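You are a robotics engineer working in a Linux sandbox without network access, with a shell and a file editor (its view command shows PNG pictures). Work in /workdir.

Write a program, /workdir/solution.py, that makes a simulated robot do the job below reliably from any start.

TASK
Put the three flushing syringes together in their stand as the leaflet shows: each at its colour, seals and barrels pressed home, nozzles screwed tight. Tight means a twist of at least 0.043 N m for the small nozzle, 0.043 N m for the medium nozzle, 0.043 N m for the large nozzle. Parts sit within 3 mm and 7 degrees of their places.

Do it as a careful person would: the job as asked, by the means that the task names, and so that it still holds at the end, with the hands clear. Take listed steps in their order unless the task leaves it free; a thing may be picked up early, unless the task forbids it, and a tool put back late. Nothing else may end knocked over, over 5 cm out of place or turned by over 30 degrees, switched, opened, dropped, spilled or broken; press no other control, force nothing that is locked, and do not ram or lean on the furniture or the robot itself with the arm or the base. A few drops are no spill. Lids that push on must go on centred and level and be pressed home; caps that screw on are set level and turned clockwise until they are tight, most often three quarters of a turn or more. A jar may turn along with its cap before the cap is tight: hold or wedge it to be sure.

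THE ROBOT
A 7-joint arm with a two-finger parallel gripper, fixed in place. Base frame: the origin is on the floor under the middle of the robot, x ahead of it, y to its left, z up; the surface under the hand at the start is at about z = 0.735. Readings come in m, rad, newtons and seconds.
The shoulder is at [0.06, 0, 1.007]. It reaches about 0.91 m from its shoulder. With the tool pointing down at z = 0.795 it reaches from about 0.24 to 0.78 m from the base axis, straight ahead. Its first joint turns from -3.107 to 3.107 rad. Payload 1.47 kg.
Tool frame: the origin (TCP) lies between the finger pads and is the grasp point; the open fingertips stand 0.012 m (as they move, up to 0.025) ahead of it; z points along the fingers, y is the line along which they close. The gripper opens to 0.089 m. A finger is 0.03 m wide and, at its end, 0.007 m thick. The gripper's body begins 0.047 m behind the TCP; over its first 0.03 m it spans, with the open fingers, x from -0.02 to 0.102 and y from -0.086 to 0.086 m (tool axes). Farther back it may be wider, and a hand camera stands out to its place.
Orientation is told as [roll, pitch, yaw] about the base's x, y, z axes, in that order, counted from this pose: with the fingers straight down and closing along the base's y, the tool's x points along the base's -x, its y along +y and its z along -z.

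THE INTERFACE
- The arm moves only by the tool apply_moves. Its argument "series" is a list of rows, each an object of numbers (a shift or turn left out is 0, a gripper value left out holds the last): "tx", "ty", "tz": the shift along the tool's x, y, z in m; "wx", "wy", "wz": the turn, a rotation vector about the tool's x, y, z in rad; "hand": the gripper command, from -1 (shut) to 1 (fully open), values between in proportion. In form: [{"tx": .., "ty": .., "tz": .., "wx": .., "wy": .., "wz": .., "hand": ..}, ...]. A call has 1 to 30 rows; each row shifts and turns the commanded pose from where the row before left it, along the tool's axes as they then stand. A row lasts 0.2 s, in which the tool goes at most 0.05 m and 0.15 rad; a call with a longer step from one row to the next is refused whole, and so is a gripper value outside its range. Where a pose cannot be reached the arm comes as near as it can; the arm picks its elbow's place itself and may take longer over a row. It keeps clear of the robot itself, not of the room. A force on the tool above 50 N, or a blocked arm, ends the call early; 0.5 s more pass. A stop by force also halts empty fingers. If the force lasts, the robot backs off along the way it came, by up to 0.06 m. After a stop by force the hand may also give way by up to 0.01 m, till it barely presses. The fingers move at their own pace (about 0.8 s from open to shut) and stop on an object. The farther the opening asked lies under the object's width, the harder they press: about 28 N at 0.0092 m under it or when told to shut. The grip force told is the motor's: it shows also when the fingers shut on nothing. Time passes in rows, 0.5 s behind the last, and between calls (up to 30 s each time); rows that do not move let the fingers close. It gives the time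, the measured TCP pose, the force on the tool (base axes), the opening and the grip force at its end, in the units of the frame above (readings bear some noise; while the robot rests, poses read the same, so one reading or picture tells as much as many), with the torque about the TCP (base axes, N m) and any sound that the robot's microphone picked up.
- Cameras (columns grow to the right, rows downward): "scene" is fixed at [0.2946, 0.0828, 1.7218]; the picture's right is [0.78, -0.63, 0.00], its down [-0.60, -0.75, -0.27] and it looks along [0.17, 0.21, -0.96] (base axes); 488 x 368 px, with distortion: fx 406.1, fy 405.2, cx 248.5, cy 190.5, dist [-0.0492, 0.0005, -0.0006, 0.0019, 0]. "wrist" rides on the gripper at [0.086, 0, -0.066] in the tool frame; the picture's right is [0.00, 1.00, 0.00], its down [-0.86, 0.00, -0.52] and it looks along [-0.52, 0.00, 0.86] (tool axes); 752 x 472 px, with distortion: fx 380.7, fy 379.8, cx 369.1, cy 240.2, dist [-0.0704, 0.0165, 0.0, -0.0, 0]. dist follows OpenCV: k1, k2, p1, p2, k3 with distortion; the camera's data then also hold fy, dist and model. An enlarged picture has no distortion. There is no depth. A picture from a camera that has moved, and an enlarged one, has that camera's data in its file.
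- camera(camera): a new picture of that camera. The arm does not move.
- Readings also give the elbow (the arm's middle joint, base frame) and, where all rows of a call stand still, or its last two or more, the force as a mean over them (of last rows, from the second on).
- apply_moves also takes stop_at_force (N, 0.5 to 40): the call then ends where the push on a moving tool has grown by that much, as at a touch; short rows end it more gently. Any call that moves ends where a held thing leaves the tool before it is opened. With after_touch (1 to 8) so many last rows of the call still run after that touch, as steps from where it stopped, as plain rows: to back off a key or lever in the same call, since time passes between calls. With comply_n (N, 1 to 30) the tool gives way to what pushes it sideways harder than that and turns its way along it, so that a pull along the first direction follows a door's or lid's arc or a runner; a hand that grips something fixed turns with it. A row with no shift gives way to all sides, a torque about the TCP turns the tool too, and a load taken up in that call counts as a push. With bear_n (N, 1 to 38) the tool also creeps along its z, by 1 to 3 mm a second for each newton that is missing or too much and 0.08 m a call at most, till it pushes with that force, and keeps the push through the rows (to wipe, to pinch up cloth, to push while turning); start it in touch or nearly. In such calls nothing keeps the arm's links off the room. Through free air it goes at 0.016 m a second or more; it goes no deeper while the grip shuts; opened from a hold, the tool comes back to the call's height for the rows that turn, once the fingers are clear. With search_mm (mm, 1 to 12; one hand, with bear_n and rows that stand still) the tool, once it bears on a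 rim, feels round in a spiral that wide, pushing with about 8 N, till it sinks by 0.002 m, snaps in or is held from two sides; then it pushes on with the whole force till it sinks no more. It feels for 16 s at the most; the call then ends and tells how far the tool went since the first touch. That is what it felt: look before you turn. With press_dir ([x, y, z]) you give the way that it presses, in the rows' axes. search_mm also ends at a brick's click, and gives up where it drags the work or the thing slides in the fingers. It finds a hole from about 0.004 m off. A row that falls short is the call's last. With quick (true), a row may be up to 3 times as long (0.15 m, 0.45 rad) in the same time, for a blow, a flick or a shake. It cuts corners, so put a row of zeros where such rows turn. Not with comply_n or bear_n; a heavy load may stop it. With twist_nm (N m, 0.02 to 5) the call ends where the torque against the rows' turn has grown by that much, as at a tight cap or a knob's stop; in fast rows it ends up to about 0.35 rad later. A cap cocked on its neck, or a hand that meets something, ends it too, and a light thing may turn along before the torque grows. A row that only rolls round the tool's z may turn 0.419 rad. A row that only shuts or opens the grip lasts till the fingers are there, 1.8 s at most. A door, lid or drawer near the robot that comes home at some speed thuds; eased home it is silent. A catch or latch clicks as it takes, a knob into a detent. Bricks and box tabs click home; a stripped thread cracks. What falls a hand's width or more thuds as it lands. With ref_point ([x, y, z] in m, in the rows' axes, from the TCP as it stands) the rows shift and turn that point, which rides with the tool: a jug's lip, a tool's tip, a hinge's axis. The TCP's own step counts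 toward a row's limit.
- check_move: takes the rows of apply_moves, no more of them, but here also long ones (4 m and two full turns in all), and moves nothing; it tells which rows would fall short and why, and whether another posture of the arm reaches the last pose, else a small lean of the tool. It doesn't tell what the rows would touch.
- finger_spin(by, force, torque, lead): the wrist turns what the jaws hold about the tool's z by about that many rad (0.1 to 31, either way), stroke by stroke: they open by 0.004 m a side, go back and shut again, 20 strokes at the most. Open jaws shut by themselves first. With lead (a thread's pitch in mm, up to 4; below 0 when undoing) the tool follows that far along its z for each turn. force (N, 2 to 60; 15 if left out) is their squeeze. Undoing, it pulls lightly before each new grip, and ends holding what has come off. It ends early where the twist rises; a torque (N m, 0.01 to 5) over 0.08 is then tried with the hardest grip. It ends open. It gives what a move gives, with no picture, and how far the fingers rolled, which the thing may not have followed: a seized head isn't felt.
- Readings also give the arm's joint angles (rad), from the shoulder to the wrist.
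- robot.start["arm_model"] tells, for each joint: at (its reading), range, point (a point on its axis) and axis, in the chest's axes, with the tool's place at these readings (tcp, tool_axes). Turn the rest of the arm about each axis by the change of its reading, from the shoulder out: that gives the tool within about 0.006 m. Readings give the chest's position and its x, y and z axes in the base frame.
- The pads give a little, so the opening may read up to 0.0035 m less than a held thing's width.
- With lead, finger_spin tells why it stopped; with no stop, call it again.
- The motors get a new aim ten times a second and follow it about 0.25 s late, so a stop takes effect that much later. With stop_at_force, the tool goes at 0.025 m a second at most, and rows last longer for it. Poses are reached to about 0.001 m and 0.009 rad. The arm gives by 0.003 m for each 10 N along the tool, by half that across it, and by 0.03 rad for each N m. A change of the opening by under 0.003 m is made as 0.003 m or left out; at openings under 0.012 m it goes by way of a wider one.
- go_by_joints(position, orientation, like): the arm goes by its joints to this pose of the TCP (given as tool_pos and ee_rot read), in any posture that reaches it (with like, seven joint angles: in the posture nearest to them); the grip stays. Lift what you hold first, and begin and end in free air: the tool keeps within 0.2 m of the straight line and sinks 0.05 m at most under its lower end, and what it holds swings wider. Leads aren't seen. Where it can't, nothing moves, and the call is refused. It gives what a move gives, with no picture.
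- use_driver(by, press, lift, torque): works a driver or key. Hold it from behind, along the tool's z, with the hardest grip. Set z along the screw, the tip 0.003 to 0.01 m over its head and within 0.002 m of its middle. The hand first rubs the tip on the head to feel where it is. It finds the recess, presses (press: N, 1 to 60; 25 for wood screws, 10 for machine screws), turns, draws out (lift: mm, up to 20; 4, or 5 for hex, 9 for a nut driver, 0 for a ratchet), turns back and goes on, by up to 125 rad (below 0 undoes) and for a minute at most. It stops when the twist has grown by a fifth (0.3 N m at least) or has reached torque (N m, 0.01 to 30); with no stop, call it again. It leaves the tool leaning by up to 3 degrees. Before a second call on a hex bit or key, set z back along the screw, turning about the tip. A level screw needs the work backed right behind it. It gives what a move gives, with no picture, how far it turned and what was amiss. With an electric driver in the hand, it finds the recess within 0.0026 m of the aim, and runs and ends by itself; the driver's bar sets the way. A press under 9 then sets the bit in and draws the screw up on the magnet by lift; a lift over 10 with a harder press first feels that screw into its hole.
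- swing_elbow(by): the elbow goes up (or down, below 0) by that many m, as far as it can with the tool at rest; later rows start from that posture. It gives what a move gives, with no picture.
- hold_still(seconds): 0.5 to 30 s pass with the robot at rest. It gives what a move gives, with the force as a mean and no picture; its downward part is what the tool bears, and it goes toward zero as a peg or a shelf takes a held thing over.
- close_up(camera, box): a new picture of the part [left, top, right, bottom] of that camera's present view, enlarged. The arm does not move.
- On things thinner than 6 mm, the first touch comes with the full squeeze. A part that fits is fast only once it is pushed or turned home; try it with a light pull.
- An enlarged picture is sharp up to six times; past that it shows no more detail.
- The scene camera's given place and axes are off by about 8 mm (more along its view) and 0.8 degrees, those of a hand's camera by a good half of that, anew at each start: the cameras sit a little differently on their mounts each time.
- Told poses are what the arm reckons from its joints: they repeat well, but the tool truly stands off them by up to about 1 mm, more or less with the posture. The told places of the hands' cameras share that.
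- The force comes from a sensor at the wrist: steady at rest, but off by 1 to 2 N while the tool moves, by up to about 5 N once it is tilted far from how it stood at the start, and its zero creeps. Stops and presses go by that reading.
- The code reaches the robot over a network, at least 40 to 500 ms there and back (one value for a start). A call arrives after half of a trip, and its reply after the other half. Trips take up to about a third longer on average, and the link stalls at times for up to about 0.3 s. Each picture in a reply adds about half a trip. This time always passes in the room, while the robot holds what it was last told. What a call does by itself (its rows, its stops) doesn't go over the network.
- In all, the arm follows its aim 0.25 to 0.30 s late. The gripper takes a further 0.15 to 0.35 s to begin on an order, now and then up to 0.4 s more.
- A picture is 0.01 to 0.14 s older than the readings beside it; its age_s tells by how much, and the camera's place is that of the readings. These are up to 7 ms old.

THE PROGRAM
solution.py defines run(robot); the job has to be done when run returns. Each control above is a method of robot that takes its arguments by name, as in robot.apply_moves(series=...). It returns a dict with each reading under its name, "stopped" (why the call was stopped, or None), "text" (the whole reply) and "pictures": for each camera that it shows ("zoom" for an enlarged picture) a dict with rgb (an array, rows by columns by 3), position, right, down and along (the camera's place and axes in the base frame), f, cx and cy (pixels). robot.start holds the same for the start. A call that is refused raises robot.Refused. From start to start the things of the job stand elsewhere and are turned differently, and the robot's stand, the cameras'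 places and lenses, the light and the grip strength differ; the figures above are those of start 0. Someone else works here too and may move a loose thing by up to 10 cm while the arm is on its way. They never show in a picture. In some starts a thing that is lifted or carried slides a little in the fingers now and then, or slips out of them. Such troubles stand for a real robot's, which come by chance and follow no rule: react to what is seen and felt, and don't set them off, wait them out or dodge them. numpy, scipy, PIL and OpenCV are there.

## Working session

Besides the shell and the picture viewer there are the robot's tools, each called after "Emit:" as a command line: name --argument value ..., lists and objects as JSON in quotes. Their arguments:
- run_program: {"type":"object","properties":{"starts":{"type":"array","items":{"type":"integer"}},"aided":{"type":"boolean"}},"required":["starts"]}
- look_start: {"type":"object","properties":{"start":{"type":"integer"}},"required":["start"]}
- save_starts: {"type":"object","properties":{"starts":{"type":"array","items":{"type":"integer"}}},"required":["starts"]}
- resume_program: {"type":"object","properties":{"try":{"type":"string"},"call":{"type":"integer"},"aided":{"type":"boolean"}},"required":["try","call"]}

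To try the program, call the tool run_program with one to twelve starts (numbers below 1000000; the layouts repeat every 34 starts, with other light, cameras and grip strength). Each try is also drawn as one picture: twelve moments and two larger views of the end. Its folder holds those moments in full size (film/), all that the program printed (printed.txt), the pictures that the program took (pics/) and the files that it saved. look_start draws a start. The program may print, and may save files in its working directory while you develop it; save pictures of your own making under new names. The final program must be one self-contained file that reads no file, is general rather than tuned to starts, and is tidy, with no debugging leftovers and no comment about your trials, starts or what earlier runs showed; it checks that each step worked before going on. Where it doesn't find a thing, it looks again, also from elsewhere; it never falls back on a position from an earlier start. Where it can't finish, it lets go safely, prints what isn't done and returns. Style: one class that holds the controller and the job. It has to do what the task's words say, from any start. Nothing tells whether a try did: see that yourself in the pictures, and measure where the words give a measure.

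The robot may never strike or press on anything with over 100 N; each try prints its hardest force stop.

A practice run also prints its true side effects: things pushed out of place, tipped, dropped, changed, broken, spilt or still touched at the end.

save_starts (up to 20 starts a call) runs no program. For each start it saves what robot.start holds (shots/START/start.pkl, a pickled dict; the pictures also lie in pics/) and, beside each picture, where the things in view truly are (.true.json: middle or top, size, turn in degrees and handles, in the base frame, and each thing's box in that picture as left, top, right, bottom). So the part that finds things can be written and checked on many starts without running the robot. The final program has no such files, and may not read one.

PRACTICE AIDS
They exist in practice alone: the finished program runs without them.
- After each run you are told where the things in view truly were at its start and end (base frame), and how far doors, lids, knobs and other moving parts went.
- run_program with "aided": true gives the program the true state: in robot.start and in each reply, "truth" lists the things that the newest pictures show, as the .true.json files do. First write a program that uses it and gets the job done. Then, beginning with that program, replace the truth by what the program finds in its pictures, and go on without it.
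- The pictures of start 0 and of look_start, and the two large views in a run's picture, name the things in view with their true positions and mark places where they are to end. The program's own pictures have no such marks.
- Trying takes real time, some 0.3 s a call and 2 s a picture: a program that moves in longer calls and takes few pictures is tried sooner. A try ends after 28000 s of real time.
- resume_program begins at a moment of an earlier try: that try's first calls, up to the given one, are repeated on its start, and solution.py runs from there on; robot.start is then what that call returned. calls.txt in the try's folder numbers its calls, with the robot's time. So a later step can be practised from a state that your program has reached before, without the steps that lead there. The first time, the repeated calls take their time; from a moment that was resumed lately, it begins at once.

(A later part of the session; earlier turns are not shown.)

```bash
cd /workdir && sed -n 420,1000p dev/core.py
```

```text
        flat = (np.reshape(pixels, (-1, 1, 2)) - view.centre) / view.focal
        flat = cv2.undistortPoints(flat, np.eye(3), view.dist)[:, 0]
        rays = np.c_[flat, np.ones(len(flat))] @ view.axes.T
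        return view.place + rays * ((z - view.place[2]) / np.minimum(rays[:, 2:], -0.05))

    @staticmethod
    def scale(view, point):
        """Pixels per metre at a point."""
        return view.focal[0] / max((point - view.place) @ view.axes[:, 2], 0.01)

    @staticmethod
    def tone(view, colour):
        """A picture that is high where things have the colour; its steps mark their edges."""
        if ('tone', colour) not in view.cache:
            rgb = cv2.GaussianBlur(view.rgb.astype(np.float32), (0, 0), 0.8)
            light = rgb.mean(axis=2)
            if colour in HUES:
                tint = np.cos(np.radians(HUES[colour] - np.array([0, 120, 240]))).astype(np.float32)
                tone = 8 * (rgb @ tint) / np.sqrt(light + 10)
            elif colour == 'white':
                tone = rgb.min(axis=2)
            else:
                tone = -16 * np.sqrt(rgb.max(axis=2) + 5)
            view.cache['tone', colour] = tone
        return view.cache['tone', colour]

    @staticmethod
    def colour_mask(view, colour):
        if ('mask', colour) not in view.cache:
            rgb = cv2.GaussianBlur(view.rgb.astype(np.float32) / 255, (0, 0), 0.8)
            hue, saturation, value = cv2.split(cv2.cvtColor(rgb, cv2.COLOR_RGB2HSV))
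            if colour in HUES:
                mask = (abs((hue - HUES[colour] + 180) % 360 - 180) < 20) & (saturation > 0.4) & (value > 0.1)
            else:
                mask = (value < 0.55 * np.percentile(value, 60)) & (saturation < 0.45)
            view.cache['mask', colour] = mask.astype(np.uint8)
        return view.cache['mask', colour]

    def hidden(self, view):
        """The mask of what a view does not show well: its border and the fingers."""
        if 'hidden' not in view.cache:
            mask = np.ones(view.rgb.shape[:2], np.uint8)
            mask[4:-4, 4:-4] = 0
            if view.gap is not None:
                tip = self.fingertip(view.gap) + MM
                for side in (-1, 1):
                    for thickness, front in ((0.009, tip), (0.014, tip - 0.017), (0.022, tip - 0.039)):
                        corners = np.array([(x, side * (view.gap / 2 + y), z) for x in (-0.0165, 0.0165)
                                            for y in (-0.5 * MM, thickness) for z in (front, -0.045)])
                        self.fill_hull(mask, self.project(view, view.tool + corners @ view.tool_axes.T))
            view.cache['hidden'] = mask
        return view.cache['hidden']

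    @staticmethod
    def fill_hull(mask, pixels):
        cv2.fillConvexPoly(mask, cv2.convexHull(np.round(pixels * 16).astype(np.int32)), 1, cv2.LINE_8, 4)

    @staticmethod
    def sample(mask, pixels):
        rows = np.clip(np.round(pixels[..., 1]).astype(int), 0, mask.shape[0] - 1)
        columns = np.clip(np.round(pixels[..., 0]).astype(int), 0, mask.shape[1] - 1)
        return mask[rows, columns] > 0

    @staticmethod
    def find_edges(tone, pixels, normals, reach):
        """Along each normal, the place within reach where the tone drops most, and whether that is a clear edge."""
        steps = np.arange(-np.ceil(reach) - 1, np.ceil(reach) + 1.1, 0.5)
        line = pixels[:, None] + steps[:, None] * normals[:, None]
        values = map_coordinates(tone, [line[..., 1], line[..., 0]], order=1, mode='nearest')
        drop = values[:, :-2] - values[:, 2:]
        best = drop[:, 1:-1].argmax(axis=1) + 1
        before, peak, after = (drop[np.arange(len(best)), best + k] for k in (-1, 0, 1))
        offset = steps[best + 1] + 0.25 * np.clip((before - after) / (before + after - 2 * peak - 1e-9), -1, 1)
        return pixels + offset[:, None] * normals, (peak > 3) & (peak >= before) & (peak >= after)

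    def normals(self, view, points, tangents, outward):
        """Picture normals of a contour through the points, turned to the side that 'outward' points to."""
        pixels = self.project(view, points)
        along = unit(self.project(view, points + 1e-5 * tangents) - pixels + 1e-12)
        normals = along[:, ::-1] * [1, -1]
        side = np.sign(((self.project(view, points + 1e-5 * outward) - pixels) * normals).sum(axis=1))
        return pixels, normals * side[:, None]

    def blobs(self, view, colour, least=12):
        """The pixels of each patch of a colour."""
        mask = self.colour_mask(view, colour) & (1 - self.hidden(view))
        count, labels, stats, _ = cv2.connectedComponentsWithStats(mask)
        for label in range(1, count):
            left, top, width, height, area = stats[label]
            if area >= least:
                yield np.argwhere(labels[top:top + height, left:left + width] == label)[:, ::-1] + [left, top]

    # ------------------------------------------------------------------ turned shapes

    def silhouette(self, view, profile, pose):
        """The mask of a turned shape, and points of its outline (from its base) with their pixels and normals."""
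        to_camera = view.place - pose.base
        height = to_camera @ pose.axis
        front = unit(to_camera - height * pose.axis + 1e-9)
        side, distance = np.cross(pose.axis, front), to_camera @ front

        def spokes(angles):
            return np.outer(np.cos(angles), front) + np.outer(np.sin(angles), side)

        ring = spokes(np.linspace(0, 2 * np.pi, 48, endpoint=False))
        points = [z * pose.axis + r * ring for z, r in profile]
        tangents, outward = [np.cross(pose.axis, ring)] * len(profile), [ring] * len(profile)
        mask = np.zeros(view.rgb.shape[:2], np.uint8)
        for i, ((z0, r0), (z1, r1)) in enumerate(zip(profile, profile[1:])):
            if z1 > z0:
                self.fill_hull(mask, self.project(view, pose.base + np.vstack(points[i:i + 2])))
                cosine = (r0 + (r1 - r0) / (z1 - z0) * (height - z0)) / distance
                shares = np.arange(z0 + 0.75 * MM, z1 - 0.5 * MM, 1.5 * MM)[:, None] - z0
                for spoke in spokes(np.arccos(cosine) * np.array([-1, 1])) if abs(cosine) < 1 else ():
                    slope = pose.axis + (r1 - r0) / (z1 - z0) * spoke
                    points.append(z0 * pose.axis + r0 * spoke + shares * slope)
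                    tangents.append(np.tile(slope, (len(shares), 1)))
                    outward.append(np.tile(spoke, (len(shares), 1)))
        points = np.vstack(points)
        pixels, normals = self.normals(view, pose.base + points, np.vstack(tangents), np.vstack(outward))
        on_rim = ~self.sample(mask, pixels + 1.6 * normals)
        return mask, points[on_rim], pixels[on_rim], normals[on_rim]

    def fit_shape(self, views, profile, colour, pose, freedom, reaches, pivot=0.0, cover=0):
        """Moves a turned shape until its outline lies on the edges that the views show.

        freedom: rows of (shift, turn about the point at height 'pivot'), each as large as it is likely to be.
        Returns the pose and the share of the visible outline that lies on an edge.
        """
        freedom = np.array(freedom, float)
        start, amounts = pose, np.zeros(len(freedom))

        def posed(values):
            change = values @ freedom
            rotation = turn(change[3:])
            axis = rotation @ start.axis
            return Pose(start.base + change[:3] + pivot * (start.axis - axis), axis), rotation

        for reach in reaches:
            pose, rotation = posed(amounts)
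            found, total = [], 0
            for view in views:
                hidden, scale = self.hidden(view) | cover, self.scale(view, pose.base + pivot * pose.axis)
                _, points, pixels, normals = self.silhouette(view, profile, pose)
                shown = ~self.sample(hidden, pixels) & ~self.sample(hidden, pixels + 2 * normals)
                edges, clear = self.find_edges(self.tone(view, colour), pixels, normals, max(reach * scale, 1.5))
                slack, used = 0.4 + 0.05 * MM * scale, shown & clear
                found.append((view, points[used] @ rotation, edges[used], normals[used] / slack,
                              np.full(used.sum(), max(1, 0.2 * reach * scale / slack))))
                total += shown.sum()
            widths = np.concatenate([entry[4] for entry in found])
            if len(widths) < 12:
                return pose, 0.0

            def misses(values):
                moved, turned = posed(values)
                return np.concatenate([((self.project(view, moved.base + points @ turned.T) - edges) * normals).sum(1)
                                       for view, points, edges, normals, _ in found])

            def costs(values):
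                miss = misses(values) / widths
                return np.r_[np.sign(miss) * np.sqrt(np.log1p(miss * miss)) * widths * 0.5, values]

            amounts = least_squares(costs, amounts, max_nfev=15).x
        return posed(amounts)[0], float((abs(misses(amounts)) < 2).sum() / total)

    # ------------------------------------------------------------------ the stand

    @staticmethod
    def on_stand(stand, flat):
        """Points of the stand's top, given along and across it, in the base frame."""
        flat = np.asarray(flat)
        return (at_height(stand, STAND_TOP) + flat[..., :1] * heading(stand[2])
                + flat[..., 1:] * heading(stand[2] + np.pi / 2))

    def socket(self, size):
        return at_height(self.on_stand(self.stand, [(SIZES.index(size) - 1) * SOCKET_PITCH, SOCKET_Y]), SOCKET_FLOOR)

    @staticmethod
    def stand_contours():
        """Points on the edges of the stand's white top, each with the direction away from the white."""
        def rectangle(middle, half, spacing):
            for axis in (0, 1):
                span = half[1 - axis] - spacing / 2
                for sign in (-1, 1):
                    for along in np.linspace(-span, span, int(2 * span / spacing) + 1):
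                        normal = sign * np.eye(2)[axis]
                        yield middle + normal * half + along * np.eye(2)[1 - axis], normal

        contour = list(rectangle(np.zeros(2), STAND_HALF, 10 * MM))
        for i, size in enumerate(SIZES):
            x, radius = (i - 1) * SOCKET_PITCH, PARTS['plunger', size].profile[1, 1] + 0.5 * MM
            contour += [(point, -normal) for point, normal in rectangle(np.array([x, BAR_Y]), BAR_HALF, 2.5 * MM)]
            for angle in np.linspace(0, 2 * np.pi, 32, endpoint=False):
                contour.append(([x, SOCKET_Y] + radius * heading(angle)[:2], -heading(angle)[:2]))
        return np.array([point for point, _ in contour]), np.array([normal for _, normal in contour])

    def cover(self, view, stand=None):
        """The mask of what the held part, and with a stand's pose given the parts in the stand, hide in a view."""
        mask = np.zeros(view.rgb.shape[:2], np.uint8)
        if self.held:
            mask |= self.silhouette(view, self.held.body, self.held_pose(view))[0]
        for i, size in enumerate(SIZES if stand is not None else ()):
            floor = at_height(self.on_stand(stand, [(i - 1) * SOCKET_PITCH, SOCKET_Y]), SOCKET_FLOOR)
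            for part in self.placed[size]:
                mask |= self.silhouette(view, part.body, Pose(floor + UP * part.home, UP))[0]
        return cv2.dilate(mask, np.ones((7, 7), np.uint8))

    def stand_edges(self, view, stand, reach):
        """The stand's contour points that show on an edge, those edges, their normals, and how many are in view."""
        flat, away = self.stand_contours()
        points = self.on_stand(stand, flat)
        outward = self.on_stand(stand, flat + away) - points
        pixels, normals = self.normals(view, points, np.cross(UP, outward), outward)
        shown = ~self.sample(self.hidden(view) | self.cover(view, stand), pixels)
        edges, clear = self.find_edges(self.tone(view, 'white'), pixels, normals,
                                       max(reach * self.scale(view, points.mean(axis=0)), 1.5))
        return flat[shown & clear], edges[shown & clear], normals[shown & clear], shown.sum()

    def fit_stand(self, view, stand, reaches=(3 * MM, 1.5 * MM, MM), free_camera=False):
        """Refines the stand's place and turn in one view; also gives the share of its contour that lies on edges."""
        values, eye = np.array([*stand, 0.0]), view
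        for reach in reaches:
            flat, edges, normals, shown = self.stand_edges(eye, values[:3], reach)
            if len(flat) < 20:
                return values[:3], 0.0

            def misses(trial):
                seen = view._replace(place=view.place + UP * trial[3] * free_camera)
                return ((self.project(seen, self.on_stand(trial, flat)) - edges) * normals).sum(axis=1)

            values = least_squares(misses, values, loss='cauchy', f_scale=0.5 + 300 * reach, max_nfev=15,
                                   x_scale=[MM, MM, 0.01, MM]).x
            eye = view._replace(place=view.place + UP * values[3] * free_camera)
        return values[:3], float((abs(misses(values)) < 1.0).sum() / max(shown, 120 if free_camera else 50))

    def find_stand(self, view, free_camera=False):
        """The stand's place and turn, found from any of its coloured bars, or None."""
        best, best_share = None, 0.5
        for i, size in enumerate(SIZES):
            for pixels in self.blobs(view, COLOURS[size], 25):
                points = self.on_level(view, pixels, STAND_TOP)[:, :2]
                spread, directions = np.linalg.eigh(np.cov(points.T))
                width, length = np.sqrt(12 * np.maximum(spread, 0))
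                if not (32 * MM < length < 48 * MM and 4 * MM < width < 11 * MM):
                    continue
                for angle in np.arctan2(*directions[::-1, 1]) + np.array([0, np.pi]):
                    offset = self.on_stand([0, 0, angle], [(i - 1) * SOCKET_PITCH, BAR_Y])[:2]
                    stand, share = self.fit_stand(view, [*(points.mean(axis=0) - offset), angle],
                                                  (5 * MM, 4 * MM, 2 * MM, MM), free_camera)
                    if share > best_share:
                        best, best_share = stand, share
        return best

    def fit_mount(self, views, stands):
        """The camera mount and the stand pose that explain all views; also each view's share of matching edges."""
        found = []
        for view, stand in zip(views, stands):
            eye = view
            for reach in (6 * MM, 3 * MM, 1.5 * MM, MM):
                flat, edges, normals, _ = self.stand_edges(eye, stand, reach)

                def misses(mount):
                    seen = self.project(self.remount(view, self.mount + mount), self.on_stand(stand, flat))
                    return np.r_[((seen - edges) * normals).sum(axis=1), mount / 0.01]

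                change = least_squares(misses, np.zeros(6), loss='soft_l1', f_scale=0.5, x_scale=MM).x
< truncated lines 268-298 >
...]), free_camera=True)
        if stand is None:
            stand = self.find_stand(self.make_view(self.robot.start['pictures']['scene'], False), free_camera=True)
        self.unfold(self.azimuth(self.tool if stand is None else stand))
        for _ in range(4):
            stand = self.search_stand(self.tool) if stand is None else stand
            views, stands, biases = [], [], []
            for offset, z, side in ((-0.6, 0.97, 0.05), (-2.2, 0.97, -0.05), (-3.7, 0.96, 0), (-2, 0.92, 0.04),
                                    (-0.6, 0.915, -0.03)):
                yaw = self.azimuth(stand) + offset
                self.travel(at_height(stand, z) - 0.02 * heading(yaw) + side * heading(yaw + np.pi / 2), yaw)
                self.pause()
                view = self.look()
                found = self.find_stand(view, free_camera=True)
                biases.append(view.tool - self.reading['tool_pos'])
                if found is not None:
                    views.append(view)
                    stands.append(found)
            if len(views) >= 4:
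                mount, stand, shares = self.fit_mount(views, stands)
                if min(shares) > 0.7:
                    self.aim = self.aim + np.mean(biases, axis=0) - self.bias
                    self.mount, self.stand, self.bias = mount, stand, np.mean(biases, axis=0)
                    return
            stand = stands[-1] if stands else None
        raise Setback('the views of the stand do not agree')

    # ------------------------------------------------------------------ finding parts

    def loose_parts(self):
        return [part for part in PARTS.values()
                if part is not self.held and not any(part is other for other in self.placed[part.size])]

    def likeness(self, view, part, pose):
        """How well a part in a pose explains a patch of its colour: 1 at best."""
        shape, _, pixels, normals = self.silhouette(view, part.profile, pose)
        colour, hidden, scale = self.colour_mask(view, part.colour), self.hidden(view), self.scale(view, pose.base)
        shown = ~self.sample(hidden, pixels)
        inside = shape & (1 - hidden)
        if part.kind == 'barrel':
            inside &= 1 - self.silhouette(view, part.body[2:], pose)[0]
        if shown.mean() < 0.6 or not inside.any():
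            return 0.0
        spill = self.sample(colour, (pixels + (1.5 + 1.5 * MM * scale) * normals)[shown]).mean()
        return float((colour & inside).sum() / inside.sum() - spill)

    def match(self, view, part, pixels):
        """The score and pose of a standing part laid over a patch of its colour."""
        heights, radii = part.profile.T
        middle = np.average((heights[1:] + heights[:-1]) / 2, weights=np.diff(heights) * radii[1:] ** 1.5)
        centre = pixels.mean(axis=0)
        pose = Pose(at_height(self.on_level(view, centre, TRAY + middle)[0], TRAY), UP)
        if apart(pose.base, SHOULDER) > 0.88:
            return 0.0, pose
        for _ in range(2):
            shape = self.silhouette(view, part.profile, pose)[0] & (1 - self.hidden(view))
            if part.kind == 'barrel':
                shape &= 1 - self.silhouette(view, part.body[2:], pose)[0]
            moments = cv2.moments(shape)
            if not 0.4 * moments['m00'] < len(pixels) < 2.2 * moments['m00']:
                return 0.0, pose
            seen, drawn = self.on_level(view, [centre, np.array([moments['m10'], moments['m01']]) / moments['m00']],
                                        TRAY + middle)
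            pose = Pose(pose.base + seen - drawn, UP)
        pose, share = self.fit_shape([view], part.profile, part.colour, pose, 3 * np.array(SIDEWAYS),
                                     (5 * MM, 2.5 * MM, 1.2 * MM))
        return 0.6 * self.likeness(view, part, pose) + 0.4 * share, pose

    def spot(self, view):
        """Notes the loose parts that a view shows, and gives their poses by name."""
        seen = {}
        for colour in (*HUES, 'black'):
            parts = [part for part in self.loose_parts() if part.colour == colour]
            for pixels in self.blobs(view, colour, 25) if parts else ():
                score, pose, part = max((self.match(view, part, pixels) + (part,) for part in parts),
                                        key=lambda entry: entry[0])
                if score > max(0.6, seen.get(part.name, (0,))[0]):
                    seen[part.name] = score, pose
        for name, (score, pose) in seen.items():
            others = [entry for entry in self.sightings[name] if apart(entry[1].base, pose.base) > 0.015]
            self.sightings[name] = sorted(others + [(score, pose)], key=lambda entry: -entry[0])
        return {name: pose for name, (_, pose) in seen.items()}

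    def survey(self):
        """Looks over the bench beside the stand until all parts have been seen."""
        azimuth = self.azimuth(self.stand)
        for offset in (-0.5, 0.0, 0.5):
            place = at_height(SHOULDER + 0.48 * heading(azimuth + offset + 0.1), 1.0)
            self.travel(place, self.azimuth(place) + USUAL_YAW, opening=FULL_OPENING)
            self.spot(self.look())

    def locate(self, part):
        """Finds a part and measures it from close by; gives its pose and the hold and yaw for taking it."""
        near, lookouts = self.aim, None
        for _ in range(30):
            if not self.sightings[part.name]:
                lookouts = lookouts or self.lookouts(near)
                view = next(lookouts, None)
                if view is None:
                    break
                self.spot(view)
                continue
            pose = self.sightings[part.name][0][1]
            near = pose.base
            hold, yaw = self.plan_grasp(part, pose)
            place, lean = self.tool_pose(hold, pose, yaw)
            other_yaw = yaw + (-1.3 if yaw - self.azimuth(place) > -3 else 1.3)
            self.travel(at_height(place, self.safe_height()), other_yaw, lean, part.width + 0.02)
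            self.sightings[part.name].pop(0)
            view = self.look()
            seen = self.spot(view).get(part.name)
            if seen is None or apart(seen.base, pose.base) > 0.012:
                continue
            self.go(at_height(place, self.viewing_height(part, seen)), other_yaw, lean)
            views = []
            for view_yaw in (other_yaw, yaw):
                self.move(self.aim, view_yaw, swivel=0.3)
                self.pause()
                views.append(self.look_at(self.foresee(view), part, seen))
            pose, share = self.fit_shape(views, part.profile, part.colour, seen, SIDEWAYS + shifts(UP * 5 * MM),
                                         (4 * MM, 2 * MM, MM, 0.6 * MM))
            if share > 0.4:
                return (pose, *self.plan_grasp(part, pose))
        raise Setback(f'the {part.name} is nowhere to be seen')

    def viewing_height(self, part, pose):
        """The least height over a part at which the hand can roll freely."""
        points = self.obstacles(part)
        distances = np.linalg.norm((points - pose.base)[:, :2], axis=1)
        return max(pose.base[2] + part.height + 0.05, points[distances < 0.08, 2].max(initial=0) + 0.04,
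                   points[distances < 0.17, 2].max(initial=0) - 0.025)

    # ------------------------------------------------------------------ taking and placing

    def held_pose(self, view):
        return Pose(view.tool + view.tool_axes @ self.hold.base, view.tool_axes @ self.hold.axis)

    @staticmethod
    def in_hand(view, pose):
        """A pose in the tool's axes, centred between the pads."""
        return Pose((pose.base - view.tool) @ view.tool_axes * [1, 0, 1], unit(pose.axis @ view.tool_axes * [1, 0, 1]))

    def take(self, part):
        if abs(self.reading['joint angles'][2]) > 1.0:
            self.retreat()
            self.unfold(self.azimuth(self.stand))
        pose, hold, yaw = self.locate(part)
        place, lean = self.tool_pose(hold, pose, yaw)
        if abs(yaw - self.yaw) > 0.3:
            self.travel(at_height(place, pose.base[2] + part.height + 0.05), yaw, lean)
        self.go(at_height(place, pose.base[2] + part.height + 0.034), yaw, lean)
        if not self.move(place, yaw, lean, step=5 * MM, stop_at_force=4):
            raise Setback(f'the hand met something on its way to the {part.name}')
        view = self.look()
        miss = place - view.tool
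        if np.linalg.norm(miss) > 5 * MM:
            self.resync()
            raise Setback(f'the hand did not get to the {part.name}')
        if np.linalg.norm(miss) > 0.7 * MM:
            self.move(self.aim + miss)
        self.set_opening(0)
        if abs(self.gap - part.width + MM) > 3 * MM:
            self.set_opening(part.width + 0.02)
            raise Setback(f'the fingers did not close on the {part.name}')
        self.held, self.hold = part, self.in_hand(self.look(), pose)
        self.sightings[part.name] = []
        self.move(self.aim + UP * 0.015)

    def check_hold(self, view):
        """Measures how the part lies in the hand now."""
        part, pose, axes = self.held, self.held_pose(view), view.tool_axes
        close = self.look_at(view, part, pose)
        freedom = shifts(axes[:, 0] * 2 * MM, axes[:, 2] * 3 * MM) + turns(axes[:, 1] * 0.03)
        return self.fit_shape([close], part.profile, part.colour, pose, freedom, (3 * MM, 1.5 * MM, 0.7 * MM),
                              pivot=part.grip - 0.017)

    def find_target(self, view, part):
        """Where the axis of the socket or of the syringe in it stands; the stand's pose is measured anew."""
        stand, share = self.fit_stand(view, self.stand)
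        if share < 0.5:
            self.stand = self.search_stand(self.stand)
            return None
        self.stand = stand
        target = self.socket(part.size)
        if part.kind != 'plunger':
            below = PARTS['barrel' if part.kind == 'nozzle' else 'plunger', part.size]
            pose, share = self.fit_shape([view], below.profile[2 if below.kind == 'plunger' else 0:], below.colour,
                                         self.home_pose(below), SIDEWAYS, (2 * MM, MM, 0.7 * MM), cover=self.cover(view))
            if share > 0.4 and apart(pose.base, target) < 1.5 * MM:
                target = at_height(pose.base, SOCKET_FLOOR)
        return target

    def seat(self, part):
        """Carries the held part to its syringe and lowers it until it rests there."""
        for _ in range(5):
            floor = self.socket(part.size)
            _, yaw = self.choose_yaw(part, self.hold, Pose(floor + UP * part.seat, UP),
                                     part.mouth - part.seat + 0.02, self.obstacles(part))
            if yaw is None:
                raise Setback(f'the socket for the {part.name} is out of reach')
            place, lean = self.tool_pose(self.hold, Pose(floor + UP * (part.mouth + 0.02), UP), yaw)
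            self.travel(place, yaw, lean)
            self.pause()
            view = self.look()
            self.check_hold(view)
            target = self.find_target(view, part)
            if target is None:
                continue
            place, lean = self.tool_pose(self.hold, Pose(target + UP * (part.mouth + 3 * MM), UP), yaw)
            self.go(place, yaw, lean)
            self.steer(target, self.hold.base, 0.5 * MM)
            force = 7 if part.kind == 'barrel' else 3.5
            touched = self.feel_down(min(0.016, part.mouth - part.seat + 9 * MM), force=force)
            if not touched:
                touched = self.feel_down(self.aim[2] - place[2] + part.mouth - part.seat + 9 * MM, 4 * MM, 4.5)
            depth = self.held_pose(self.look()).base[2] - SOCKET_FLOOR - part.seat
            if touched and -2 * MM < depth < (0.025 if part.kind == 'barrel' else 2 * MM):
                return depth
            self.move(place + UP * 0.01, yaw, lean)
        raise Setback(f'the {part.name} does not go into its place')

    def let_go(self):
        part, self.held = self.held, None
        self.move(self.aim + UP * 0.5 * MM)
        self.set_opening(part.width + 0.016)
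        self.placed[part.size].append(part)

    def press_home(self, part, proud):
        """Presses on the top of a seated part with the shut fingertips until it snaps in."""
        top = self.socket(part.size) + UP * (part.seat + part.height + proud)
        tip = UP * self.fingertip(0)
        yaw = self.yaw
        self.go(top + tip + UP * 0.012, yaw, LEVEL)
        self.set_opening(0)
        self.go(top + tip + UP * 0.004, yaw, LEVEL)
        self.steer(top, tip, 1.2 * MM)
        zero, clicks = self.load, self.clicks
        if not self.feel_down(0.012):
            raise Setback(f'the {part.name} is not where it was put')
        rest = self.aim
        self.push(46, zero, proud + 6 * MM, until_click=True)
        self.move(rest + UP * 0.003, step=0.01)
        if self.clicks == clicks:
            raise Setback(f'the {part.name} does not snap in')

    def screw_on(self, part):
        """Turns a seated nozzle down stroke by stroke, pushing so that the socket's floor keeps the syringe still."""
        centre = self.socket(part.size) + UP * (part.home + 0.031)
        first = self.azimuth(centre) + USUAL_YAW
        turned, stops = 0.0, 0
        for _ in range(7):
            self.go(centre, self.yaw, LEVEL)
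            self.move(self.aim, first, swivel=0.4)
            self.steer(centre, np.zeros(3), 0.7 * MM)
            self.set_opening(0)
            if abs(self.gap - part.width + MM) > 3 * MM:
                self.set_opening(part.width + 0.014)
                raise Setback(f'the {part.name} is not where it was put')
            zero, rest = self.load, self.aim
            while self.yaw > first - STROKE + 0.4 and stops < 3:
                self.push(4 if turned < 1 else 16 if turned < THREAD + 3 else 21, zero)
                before, angle = self.yaw, min(self.yaw - first + STROKE, 0.8 if stops else STROKE)
                if stops:
                    free = self.move(self.aim, before - angle, swivel=0.04, twist_nm=TIGHT)
                else:
                    free = self.move(self.aim - UP * THREAD_PITCH * angle / (2 * np.pi), before - angle,
                                     swivel=0.25 if turned < 9 else 0.17, twist_nm=TIGHT)
                turned += before - self.yaw
                stops = 0 if free else stops + 1
                if not free:
                    self.move(at_height(rest, self.aim[2]), lean=LEVEL)
            self.move(at_height(rest, self.tool[2]))
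            self.set_opening(part.width + 0.014)
            if stops >= 3 and turned > THREAD - 1:
                return
            stops = min(stops, 1)
        raise Setback(f'the {part.name} does not get tight')

    def mount_part(self, part):
        clicks = self.clicks
        self.take(part)
        proud = self.seat(part)
        self.let_go()
        if part.kind == 'nozzle':
```

```bash
cd /workdir && cat dev/trace.py dev/mk.py dev/summ.sh dev/off.py dev/t_st.py; ls runs | tail -30
```

```text
# ---------------------------------------------------------------------- development tracing (not part of the program)
import pickle, traceback, time
np.set_printoptions(precision=2, suppress=True, linewidth=220)
LOG = open('trace.txt', 'w', buffering=1)
def log(*a): print(*a, file=LOG)
class Spy:
    def __init__(s, robot): s.r = robot; s.start = robot.start; s.Refused = robot.Refused; s.n = 0; s.truth = {}; s.fresh = set(); s.pics = []; s.clock = 0; s.tag = ''; s.note(robot.start)
    def note(s, r):
        s.clock = r.get('clock', s.clock)
        if r.get('pictures'):
            s.fresh = set()
            for t in r.get('truth', []): s.truth[t['name']] = t; s.fresh.add(t['name'])
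    def __getattr__(s, name):
        f = getattr(s.r, name)
        def call(**k):
            r = f(**k); s.n += 1; s.note(r)
            if name == 'apply_moves':
                o = {a: b for a, b in k.items() if a != 'series'}
                if o or r['stopped'] or r.get('heard') or abs(r['ft_force'][2]) > 3:
                    log('      #%d t%.0f' % (s.n, s.clock), o or '', len(k['series']), np.array(r['tool_pos']) * 1000, r['ee_rot'], 'F', r['ft_force'], 'Tz', r['ft_torque'][2], 'gap', r['finger_gap'], r.get('heard') or '', (r['stopped'] or '')[:75])
            for cam, p in (r.get('pictures') or {}).items():
                j = s.job
                s.pics.append(dict(n=s.n, tag=s.tag, cam=cam, pic={a: b for a, b in p.items() if a != 'rgb'}, sum=int(p['rgb'].sum()), gap=j.gap, mount=j.mount.copy(), stand=None if j.stand is None else np.array(j.stand), held=j.held and j.held.name, hold=j.hold and tuple(j.hold), placed={z: [q.name for q in l] for z, l in j.placed.items()}, truth=r.get('truth'), clock=s.clock))
            return r
        return call
def tr(s, name):
    t = s.robot.truth.get(name)
    return t and (np.array(t['centre']) * 1000, t['tilt'], t['yaw'], '' if name in s.robot.fresh else 'STALE')
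def mid(part, pose): return (pose.base + pose.axis * part.height / 2) * 1000
class Dev(SyringeJob):
    def stage(s, tag): s.robot.tag = tag; log('== #%d t%.0f' % (s.robot.n, s.robot.clock), tag, np.array(s.reading['joint angles']))
    def save(s):
        st = {k: v for k, v in s.__dict__.items() if k not in ('robot', 'reading', 'placed', 'held', 'hold', 'sightings')}
        st['placed'] = {z: [(q.kind, q.size) for q in l] for z, l in s.placed.items()}; st['held'] = s.held and (s.held.kind, s.held.size); st['hold'] = s.hold and tuple(s.hold)
        st['sightings'] = {n: [(e[0], tuple(e[1])) for e in l] for n, l in s.sightings.items()}
        s.robot.states = getattr(s.robot, '__dict__').get('states', {}); s.robot.states[s.robot.n] = st
    def calibrate(s):
        s.stage('calibrate'); super().calibrate(); log('mount', s.mount * 1000, 'stand', s.stand[:2] * 1000, np.degrees(s.stand[2]), tr(s, 'syringe stand'), 'bias', s.bias * 1000)
    def fit_mount(s, v, st):
        r = super().fit_mount(v, st); log('shares', np.array(r[2])); return r
    def survey(s):
        s.stage('survey'); super().survey()
        for p in PARTS.values(): log('  ', p.name, [(round(a, 2), mid(p, b)) for a, b in s.sightings[p.name]], tr(s, p.name))
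    def locate(s, part):
        s.save(); s.stage('locate ' + part.name); r = super().locate(part)
        log('  located', mid(part, r[0]), 'dz %.1f' % (1000 * (r[0].base[2] - TRAY)), tr(s, part.name), 'hold', r[1].base * 1000, r[1].axis, 'rel yaw %.2f' % (r[2] - s.azimuth(r[0].base))); s.robot.tag = 'take ' + part.name; return r
    def take(s, part):
        super().take(part); log('  hold', s.hold.base * 1000, s.hold.axis, 'gap', s.gap)
        s.robot.tag = 'lifted ' + part.name; s.check_hold(s.look())
    def check_hold(s, view):
        part, before = s.held, s.held_pose(view); r = super().check_hold(view); h = s.in_hand(view, r[0]); t = tr(s, part.name)
        log('  in hand', h.base * 1000, 'tilt %.1f' % np.degrees(np.arcsin(h.axis[0])), 'q %.2f' % r[1], 'gap', s.gap, 'truth-belief', t and ((t[0] - mid(part, before)) @ view.tool_axes, t[1], t[3])); return r
    def find_target(s, view, part):
        r = super().find_target(view, part); log('  target', None if r is None else (r * 1000, (r - s.socket(part.size)) * 1000), tr(s, part.size + ' plunger')); return r
    def seat(s, part):
        s.save(); s.stage('seat ' + part.name); r = super().seat(part); log('  seated', r * 1000, tr(s, part.name)); return r
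    def press_home(s, part, proud):
        s.save(); s.stage('press ' + part.name); super().press_home(part, proud)
    def screw_on(s, part):
        s.save(); s.stage('screw ' + part.name); super().screw_on(part); s.look(); log('  screwed', [tr(s, part.size + ' ' + k) for k in KINDS])
    def mount_part(s, part):
        if len(s.placed[part.size]) != KINDS.index(part.kind): return
        for i in range(3):
            try: return super().mount_part(part)
            except Setback as e:
                log('SETBACK', e, s.robot.n, s.reading['text'].replace(chr(10), ' ')[:140], s.reading.get('heard'), s.reading['stopped']); print('SETBACK', part.name, e); s.look(); log('SETBACK   ', tr(s, part.name))
                if s.held:
                    if 'left the tool' not in str(e): raise
                    s.held = None
                if any(part is q for q in s.placed[part.size]): s.rise(); return
                s.pause(); s.pause(); s.rise(); s.robot.hold_still(seconds=1); s.look(); s.robot.camera(camera='scene'); log('SETBACK   ', tr(s, part.name)); s.save()
                t = s.robot.truth[part.name]
                if t['tilt'] > 20: return
                if apart(t['centre'], s.socket(part.size)) < 0.004:
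                    s.placed[part.size].append(part)
                    if part.kind == 'nozzle': s.screw_on(part)
                    elif part.kind != 'plunger': s.press_home(part, 0.004 * (part.kind == 'barrel'))
                    return
RESUME = None
def load(s):
    n, st = RESUME; st = dict(st); s.robot.n = n
    st['placed'] = {z: [PARTS[k] for k in l] for z, l in st['placed'].items()}; st['held'] = st['held'] and PARTS[st['held']]; st['hold'] = st['hold'] and Pose(*st['hold'])
    st['sightings'] = {k: [(e[0], Pose(*e[1])) for e in l] for k, l in st['sightings'].items()}
    s.__dict__.update(st)
def main(s): s.run()
def run(robot):
    spy = Spy(robot); s = Dev(spy); spy.job = s; t0 = time.process_time()
    if RESUME: load(s)
    try: main(s)
    except Exception:
        log(traceback.format_exc()); print(traceback.format_exc()[-300:])
    log('END t', spy.clock, 'cpu', time.process_time() - t0)
    pickle.dump(dict(pics=spy.pics, states=spy.__dict__.get('states')), open('log.pkl', 'wb'))
"""python3 dev/mk.py [-r run call] [-x extra.py] : builds solution.py = core + tracing (+ resume state, + experiment)"""
import sys, pickle, base64
a = sys.argv[1:]
src = open('/workdir/dev/core.py').read() + open('/workdir/dev/trace.py').read()
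if '-r' in a:
    i = a.index('-r'); st = pickle.load(open(f'/workdir/runs/{a[i+1]}/log.pkl', 'rb'))['states']
    n = int(a[i+2]); s = st[n]
    src += f"\nRESUME = ({n}, pickle.loads(__import__('base64').b64decode({base64.b64encode(pickle.dumps(s))!r})))\n"
if '-x' in a: src += open(a[a.index('-x') + 1]).read()
open('/workdir/solution.py', 'w').write(src)
compile(src, 's', 'exec')
#!/bin/bash
# short summary of runs: summ.sh prefix
for d in /workdir/runs/$1*; do echo "--- $(basename $d)"; python3 - "$d/trace.txt" <<'PY'
import sys, re
L = open(sys.argv[1]).read().replace('array', '').split('\n'); tag = ''
dz = []; q3 = []; seated = []
for l in L:
    if l.startswith('=='):
        tag = l.split('[')[0]; m = re.findall(r'-?\d+\.\d*', l.split('[')[-1]); q3 += [float(m[2])] if len(m) == 7 else []
    m = re.search(r'dz (\S+)', l); dz += [m.group(1)] if m else []
    m = re.search(r'seated (\S+)', l); seated += ['%.1f' % float(m.group(1))] if m else []
    m = re.search(r'truth-belief \(\(\[(.*?)\]\), (\d+)', l)
    if m:
        v = [float(x) for x in m.group(1).split(',')]
        if max(abs(v[0]), abs(v[1])) > 2.2 or abs(v[2]) > 1.6 or int(m.group(2)) > 2: print(tag, l[:150])
    if re.search('SETBACK|Error|Setback|END|thud|crack', l): print(tag, l[:200])
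print('dz', ' '.join(dz), '| seated', ' '.join(seated), '| q3', min(q3), max(q3))
PY
done
"""offline helpers"""
import sys, json, pickle, glob, numpy as np, cv2
sys.path.insert(0, '/workdir/dev')
from PIL import Image
def load_pic(path):
    d = json.load(open(path.replace('.png', '.json'))); d['rgb'] = np.array(Image.open(path).convert('RGB')); return d
class Fake:
    def __init__(s, start): s.start = start
def job(core, i=0):
    return core.SyringeJob(Fake(pickle.load(open(f'/workdir/shots/{i}/start.pkl', 'rb'))))
def draw(img, px, col=(255, 0, 0), k=1, r=1):
    for p in px: cv2.circle(img, (int(round((p[0] + .5) * k * 16 - 8)), int(round((p[1] + .5) * k * 16 - 8))), r * 16, col, -1, cv2.LINE_AA, 4)
import os, re
def pics(run):
    """picture records of a run, each with its path"""
    L = pickle.load(open(f'/workdir/runs/{run}/log.pkl', 'rb'))['pics']
    fs = sorted((f for f in glob.glob(f'/workdir/runs/{run}/pics/*.png') if not os.path.basename(f).startswith('000_')), key=lambda f: int(os.path.basename(f).split('_')[0]))
    fs = fs[len(fs) - len(L):]
    for p, f in zip(L, fs): p['path'] = f
    return L
def view(core, j, p):
    rgb = np.array(Image.open(p['path']).convert('RGB')); assert int(rgb.sum()) == p['sum'], p['path']
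    j.mount = p['mount']; j.stand = p['stand']; j.reading = dict(j.reading, finger_gap=p['gap'])
    byname = {q.name: q for q in core.PARTS.values()}
    j.held = byname.get(p['held']); j.hold = p['hold'] and core.Pose(*p['hold']); j.placed = {z: [byname[n] for n in l] for z, l in p['placed'].items()}
    return j.make_view(dict(p['pic'], rgb=rgb), p['cam'] != 'scene')
def true(p, name):
    for t in p['truth'] or []:
        if t['name'] == name: return t
import off, core, numpy as np, sys, cv2
from core import *
j = off.job(core); L = off.pics(sys.argv[1]); p = [q for q in L if q['n'] == int(sys.argv[2])][0]
v = off.view(core, j, p); im = cv2.resize(v.rgb[..., ::-1], None, fx=2, fy=2, interpolation=cv2.INTER_CUBIC)
st, sh = j.fit_stand(v, j.stand); print(j.stand, st, sh)
flat, e, n, shown = j.stand_edges(v, st, MM); off.draw(im, j.project(v, j.on_stand(st, flat)), (0, 0, 255), 2); off.draw(im, e, (0, 255, 0), 2)
cv2.imwrite('/tmp/ov.png', im)
007_start0
008_start0
009_start0
010_start0
011_start0
012_start0
013_start0
014_start0
015_start0
016_start0
017_start0
018_start0
019_start0
020_start1
020_start2
020_start3
020_start4
021_start4
022_start5
022_start6
022_start7
022_start8
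023_start10
023_start11
023_start12
023_start13
023_start14
023_start15
023_start6
023_start9
```

```bash
cd /workdir && sed -n 684,720p dev/core.py; echo ......; sed -n 995,1020p dev/core.py; nproc; free -g
```

```text
                    return np.r_[((seen - edges) * normals).sum(axis=1), mount / 0.01]

                change = least_squares(misses, np.zeros(6), loss='soft_l1', f_scale=0.5, x_scale=MM).x
                eye = self.remount(view, self.mount + change)
            found.append((flat, edges, normals))

        def all_misses(values):
            return [((self.project(self.remount(view, values[:6]), self.on_stand(values[6:], flat)) - edges)
                     * normals).sum(axis=1) for view, (flat, edges, normals) in zip(views, found)]

        values = np.r_[self.mount, np.mean([stand[:2] for stand in stands], axis=0), stands[-1][2]]
        for loss in ('soft_l1', 'cauchy'):
            values = least_squares(lambda trial: np.concatenate(all_misses(trial) + [trial[:6] / 0.01]), values,
                                   loss=loss, f_scale=0.7, x_scale=MM).x
        return values[:6], values[6:], [np.mean(abs(miss) < 1.2) for miss in all_misses(values)]

    def lookouts(self, near):
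        """Goes from one place with a wide view of the bench to the next, the nearest first, and gives the views."""
        places = [at_height(SHOULDER + radius * heading(angle), 1.03)
                  for radius in (0.36, 0.54) for angle in np.arange(-0.45, 2.0, 0.4)]
        for place in sorted(places, key=lambda place: apart(place + 0.1 * heading(self.azimuth(place)), near)):
            self.travel(place, self.azimuth(place) + USUAL_YAW, opening=None if self.held else FULL_OPENING)
            yield self.look()

    def search_stand(self, near):
        for view in self.lookouts(near):
            stand = self.find_stand(view, free_camera=True)
            if stand is not None:
                return stand
        raise Setback('the stand is nowhere to be seen')

    def calibrate(self):
        """Finds the stand, and from several views of it how the hand camera really sits on its mount."""
        stand = self.find_stand(self.make_view(self.robot.start['pictures']['wrist']), free_camera=True)
        if stand is None:
            stand = self.find_stand(self.make_view(self.robot.start['pictures']['scene'], False), free_camera=True)
        self.unfold(self.azimuth(self.tool if stand is None else stand))
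......
    def mount_part(self, part):
        clicks = self.clicks
        self.take(part)
        proud = self.seat(part)
        self.let_go()
        if part.kind == 'nozzle':
            self.screw_on(part)
        elif part.kind != 'plunger' and self.clicks == clicks:
            self.press_home(part, proud)
        self.rise()

    def run(self):
        self.calibrate()
        self.survey()
        for kind in KINDS:
            for size in SIZES:
                self.mount_part(PARTS[kind, size])
        self.retreat()


def run(robot):
    SyringeJob(robot).run()
2
               total        used        free      shared  buff/cache   available
Mem:               3           0           3           0           0           3
Swap:              0           0           0
```

```bash
cd /workdir && cat dev/lay.py dev/mont.py dev/x3.py; cat shots/0/pics/000_scene.true.json | head -60; ls shots
```

```text
import pickle, json, glob, numpy as np
def truth(i):
    T={}
    for f in glob.glob(f'/workdir/shots/{i}/pics/*.true.json'):
        d=json.load(open(f))
        d=d if isinstance(d,list) else d.get('things',d)
        for t in d: T[t['name']]=t
    return T
import sys,cv2,numpy as np
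def mont(ims,cols,out,scale=1.0,labels=None):
    h=max(i.shape[0] for i in ims); w=max(i.shape[1] for i in ims)
    rows=(len(ims)+cols-1)//cols; M=np.zeros((rows*h,cols*w,3),np.uint8)
    for k,i in enumerate(ims):
        i=i.copy()
        if labels: cv2.putText(i,str(labels[k]),(5,25),0,0.8,(0,0,255),2)
        M[k//cols*h:k//cols*h+i.shape[0],k%cols*w:k%cols*w+i.shape[1]]=i
    if scale!=1: M=cv2.resize(M,None,fx=scale,fy=scale,interpolation=cv2.INTER_AREA)
    cv2.imwrite(out,M)
if __name__=='__main__':
    out,cols,scale=sys.argv[1],int(sys.argv[2]),float(sys.argv[3]); fs=sys.argv[4:]
    mont([cv2.imread(f) for f in fs],cols,out,scale,[f.split('/')[-1][:-4] for f in fs])
def main(s):
    r = s.robot
    log(s.reading['joint angles'], s.reading['elbow'], s.reading['tool_pos'])
    try: s.take(PARTS['plunger', 'small'])
    except Setback as e: log(e)
    log(s.reading['text'])
    log(r.check_move(series=[{'tx': -0.03, 'ty': 0.03}])['text'])
    place = np.array([0.3, 0.35, 1.05]); az = s.azimuth(place)
    x = r.go_by_joints(position=place.tolist(), orientation=[0, 0, az - 0.5], like=[az, -0.1, 0, 1.9, 0, 1.35, -np.pi + 0.5]); log(x['text'])
    s.reading = x; s.resync()
    for a in (0, 1.5, -0.4, 1.0):
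        s.go(at_height(SHOULDER + 0.6 * heading(a), 1.0), a - 0.5); log(a, s.reading['joint angles'], s.reading['elbow'], s.reading['tool_pos'], s.aim)
{"time_s": 0.0, "things": [{"name": "syringe stand", "centre": [0.441, 0.338, 0.745], "size": [0.26, 0.08, 0.02], "yaw": -158.0, "tilt": 0, "foot_top_z": [0.735, 0.755], "box": [193, 136, 272, 239]}, {"name": "small plunger", "centre": [0.303, 0.555, 0.789], "size": [0.026, 0.026, 0.1], "yaw": -41.0, "tilt": 0, "foot_top_z": [0.739, 0.839], "box": [126, 141, 145, 163]}, {"name": "medium plunger", "centre": [0.254, 0.498, 0.795], "size": [0.03, 0.03, 0.111], "yaw": -41.0, "tilt": 0, "foot_top_z": [0.739, 0.85], "box": [121, 168, 143, 190]}, {"name": "large plunger", "centre": [0.352, 0.612, 0.801], "size": [0.035, 0.035, 0.125], "yaw": -41.0, "tilt": 0, "foot_top_z": [0.739, 0.864], "box": [125, 106, 149, 137]}, {"name": "small seal", "centre": [0.412, 0.559, 0.745], "size": [0.019, 0.019, 0.013], "yaw": -41.0, "tilt": 0, "foot_top_z": [0.739, 0.752], "box": [169, 127, 176, 135]}, {"name": "small barrel", "centre": [0.6, 0.075, 0.788], "size": [0.033, 0.033, 0.097], "yaw": -49.0, "tilt": 0, "foot_top_z": [0.739, 0.836], "box": [344, 213, 364, 233]}, {"name": "small nozzle", "centre": [0.606, 0.183, 0.758], "size": [0.016, 0.016, 0.038], "yaw": -49.0, "tilt": 0, "foot_top_z": [0.739, 0.777], "box": [320, 187, 327, 195]}, {"name": "medium seal", "centre": [0.363, 0.503, 0.745], "size": [0.023, 0.023, 0.013], "yaw": -41.0, "tilt": 0, "foot_top_z": [0.739, 0.752], "box": [165, 152, 175, 162]}, {"name": "medium barrel", "centre": [0.714, 0.173, 0.793], "size": [0.037, 0.037, 0.108], "yaw": -49.0, "tilt": 0, "foot_top_z": [0.739, 0.847], "box": [349, 150, 373, 176]}, {"name": "medium nozzle", "centre": [0.549, 0.135, 0.758], "size":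 [0.018, 0.018, 0.038], "yaw": -49.0, "tilt": 0, "foot_top_z": [0.739, 0.777], "box": [316, 216, 324, 225]}, {"name": "large seal", "centre": [0.315, 0.446, 0.745], "size": [0.028, 0.028, 0.013], "yaw": -41.0, "tilt": 0, "foot_top_z": [0.739, 0.752], "box": [162, 179, 174, 191]}, {"name": "large barrel", "centre": [0.657, 0.124, 0.8], "size": [0.042, 0.042, 0.122], "yaw": -49.0, "tilt": 0, "foot_top_z": [0.739, 0.861], "box": [346, 177, 373, 205]}, {"name": "large nozzle", "centre": [0.663, 0.232, 0.758], "size": [0.019, 0.019, 0.038], "yaw": -49.0, "tilt": 0, "foot_top_z": [0.739, 0.777], "box": [323, 158, 331, 168]}, {"name": "plunger tray", "centre": [0.333, 0.529, 0.739], "size": [0.17, 0.24, 0.008], "yaw": -41.0, "tilt": 0, "foot_top_z": [0.735, 0.743], "box": [118, 115, 191, 203]}]}0
1
10
11
12
13
14
15
16
17
18
19
2
3
4
5
6
7
8
9
```

View /workdir/start0/pics/000_wrist.png

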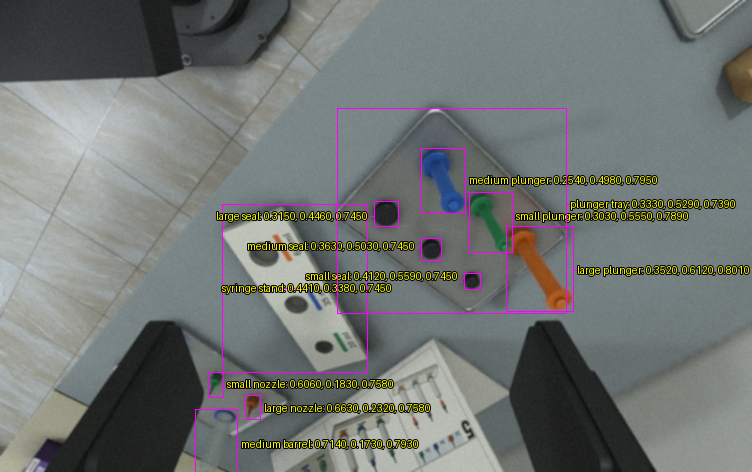

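```bash
cd /workdir && grep -v '^      #' runs/022_start6/trace.txt | cut -c1-260 | tail -42; echo; cat runs/022_start6/printed.txt | head; sed -n 70,90p runs/022_start6/calls.txt | cut -c1-200
```

```text
  File "solution.py", line 1074, in seat
    s.save(); s.stage('seat ' + part.name); r = super().seat(part); log('  seated', r * 1000, tr(s, part.name)); return r
                                                ~~~~~~~~~~~~^^^^^^
  File "solution.py", line 918, in seat
    self.travel(place, yaw, lean)
    ~~~~~~~~~~~^^^^^^^^^^^^^^^^^^
  File "solution.py", line 268, in travel
    self.go(place, yaw, lean)
    ~~~~~~~^^^^^^^^^^^^^^^^^^
  File "solution.py", line 230, in go
    if not self.move(place, yaw, leaning, opening):
           ~~~~~~~~~^^^^^^^^^^^^^^^^^^^^^^^^^^^^^^
  File "solution.py", line 208, in move
    if not self.send(rows[first:first + 30], **options):
           ~~~~~~~~~^^^^^^^^^^^^^^^^^^^^^^^^^^^^^^^^^^^
  File "solution.py", line 181, in send
    raise Setback(f'the {name} slipped out of the fingers')
<run_path>.Setback: the medium plunger slipped out of the fingers

During handling of the above exception, another exception occurred:

Traceback (most recent call last):
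  File "solution.py", line 1099, in run
    try: main(s)
         ~~~~^^^
  File "solution.py", line 1095, in main
    def main(s): s.run()
                 ~~~~~^^
  File "solution.py", line 1011, in run
    self.mount_part(PARTS[kind, size])
    ~~~~~~~~~~~~~~~^^^^^^^^^^^^^^^^^^^
  File "solution.py", line 1087, in mount_part
    s.rise(); s.robot.hold_still(seconds=1); s.look(); s.robot.camera(camera='scene'); log('   ', tr(s, part.name))
    ~~~~~~^^
  File "solution.py", line 260, in rise
    self.go(at_height(self.aim, height))
    ~~~~~~~^^^^^^^^^^^^^^^^^^^^^^^^^^^^^
  File "solution.py", line 231, in go
    raise Setback(f'the arm was stopped: {self.reading["stopped"]}')
<run_path>.Setback: the arm was stopped: stopped in row 1: the held thing left the tool; the commanded pose is now the measured one

END t 95.4 cpu 6.933780834

SETBACK medium plunger the medium plunger slipped out of the fingers
(self.aim, height))
    ~~~~~~~^^^^^^^^^^^^^^^^^^^^^^^^^^^^^
  File "solution.py", line 231, in go
    raise Setback(f'the arm was stopped: {self.reading["stopped"]}')
<run_path>.Setback: the arm was stopped: stopped in row 1: the held thing left the tool; the commanded pose is now the measured one

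70 85.5 s camera
71 87.1 s apply_moves
72 87.3 s camera
73 88.2 s apply_moves
74 88.3 s camera
75 88.5 s close_up
76 90.1 s apply_moves
77 92.5 s apply_moves
78 94.2 s apply_moves
79 94.3 s camera
80 95.4 s apply_moves
```

```bash
cd /workdir && grep -v '^      #' runs/023_start6/trace.txt | cut -c1-260 | tail -32; sed -n 76,100p runs/023_start6/calls.txt | cut -c1-200
```

```text
  target (array([542.65, 395.62, 743.  ]), array([0., 0., 0.])) (array([541., 397., 827.]), 1, -90.0, '')
  in hand [  0.27   0.   108.61] tilt -1.6 q 0.79 gap 0.0192 truth-belief (array([2.17, 0.93, 3.15]), 1, '')
  target (array([542.75, 395.76, 743.  ]), array([0., 0., 0.])) (array([540., 396., 827.]), 1, -90.0, '')
  in hand [ -0.3    0.   108.51] tilt -1.3 q 0.79 gap 0.0192 truth-belief (array([1.68, 0.29, 3.34]), 0, '')
  target (array([542.56, 395.79, 743.  ]), array([0., 0., 0.])) (array([541., 396., 827.]), 0, -90.0, '')
  in hand [ -0.43  -0.   108.52] tilt -1.2 q 0.75 gap 0.0192 truth-belief (array([0.98, 1.1 , 2.55]), 0, '')
  target (array([542.33, 395.67, 743.  ]), array([0., 0., 0.])) (array([541., 396., 827.]), 0, -90.0, '')
SETBACK the medium plunger does not go into its place 154 clock: 167.0 tool_pos: [0.541, 0.3958, 0.8702] ee_rot: [0.0, 0.002, 0.19] ft_force: [0.7, 0.0, -0.9] ft_torque: [-0.01, 0.11, 0.0] finger_ga None None
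SETBACK    (array([541., 396., 820.]), 0, -90.0, '')
Traceback (most recent call last):
  File "solution.py", line 1107, in run
    try: main(s)
         ~~~~^^^
  File "solution.py", line 1103, in main
    def main(s): s.run()
                 ~~~~~^^
  File "solution.py", line 1011, in run
    self.mount_part(PARTS[kind, size])
    ~~~~~~~~~~~~~~~^^^^^^^^^^^^^^^^^^^
  File "solution.py", line 1082, in mount_part
    try: return super().mount_part(part)
                ~~~~~~~~~~~~~~~~~~^^^^^^
  File "solution.py", line 998, in mount_part
    proud = self.seat(part)
  File "solution.py", line 1074, in seat
    s.save(); s.stage('seat ' + part.name); r = super().seat(part); log('  seated', r * 1000, tr(s, part.name)); return r
                                                ~~~~~~~~~~~~^^^^^^
  File "solution.py", line 936, in seat
    raise Setback(f'the {part.name} does not go into its place')
<run_path>.Setback: the medium plunger does not go into its place

END t 167.0 cpu 7.069497042
76 89.1 s camera
77 90.0 s apply_moves
78 91.5 s apply_moves
79 91.6 s camera
80 92.6 s apply_moves
81 92.7 s camera
82 92.9 s close_up
83 94.6 s apply_moves
84 97.7 s apply_moves
85 99.8 s apply_moves
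86 101.7 s apply_moves
87 101.8 s camera
88 102.0 s close_up
89 103.0 s apply_moves
90 104.1 s apply_moves
91 104.2 s camera
92 105.2 s apply_moves
93 106.3 s apply_moves
94 106.4 s camera
95 109.0 s apply_moves
96 109.1 s camera
97 110.2 s apply_moves
98 111.5 s apply_moves
99 112.3 s apply_moves
100 114.4 s apply_moves
```

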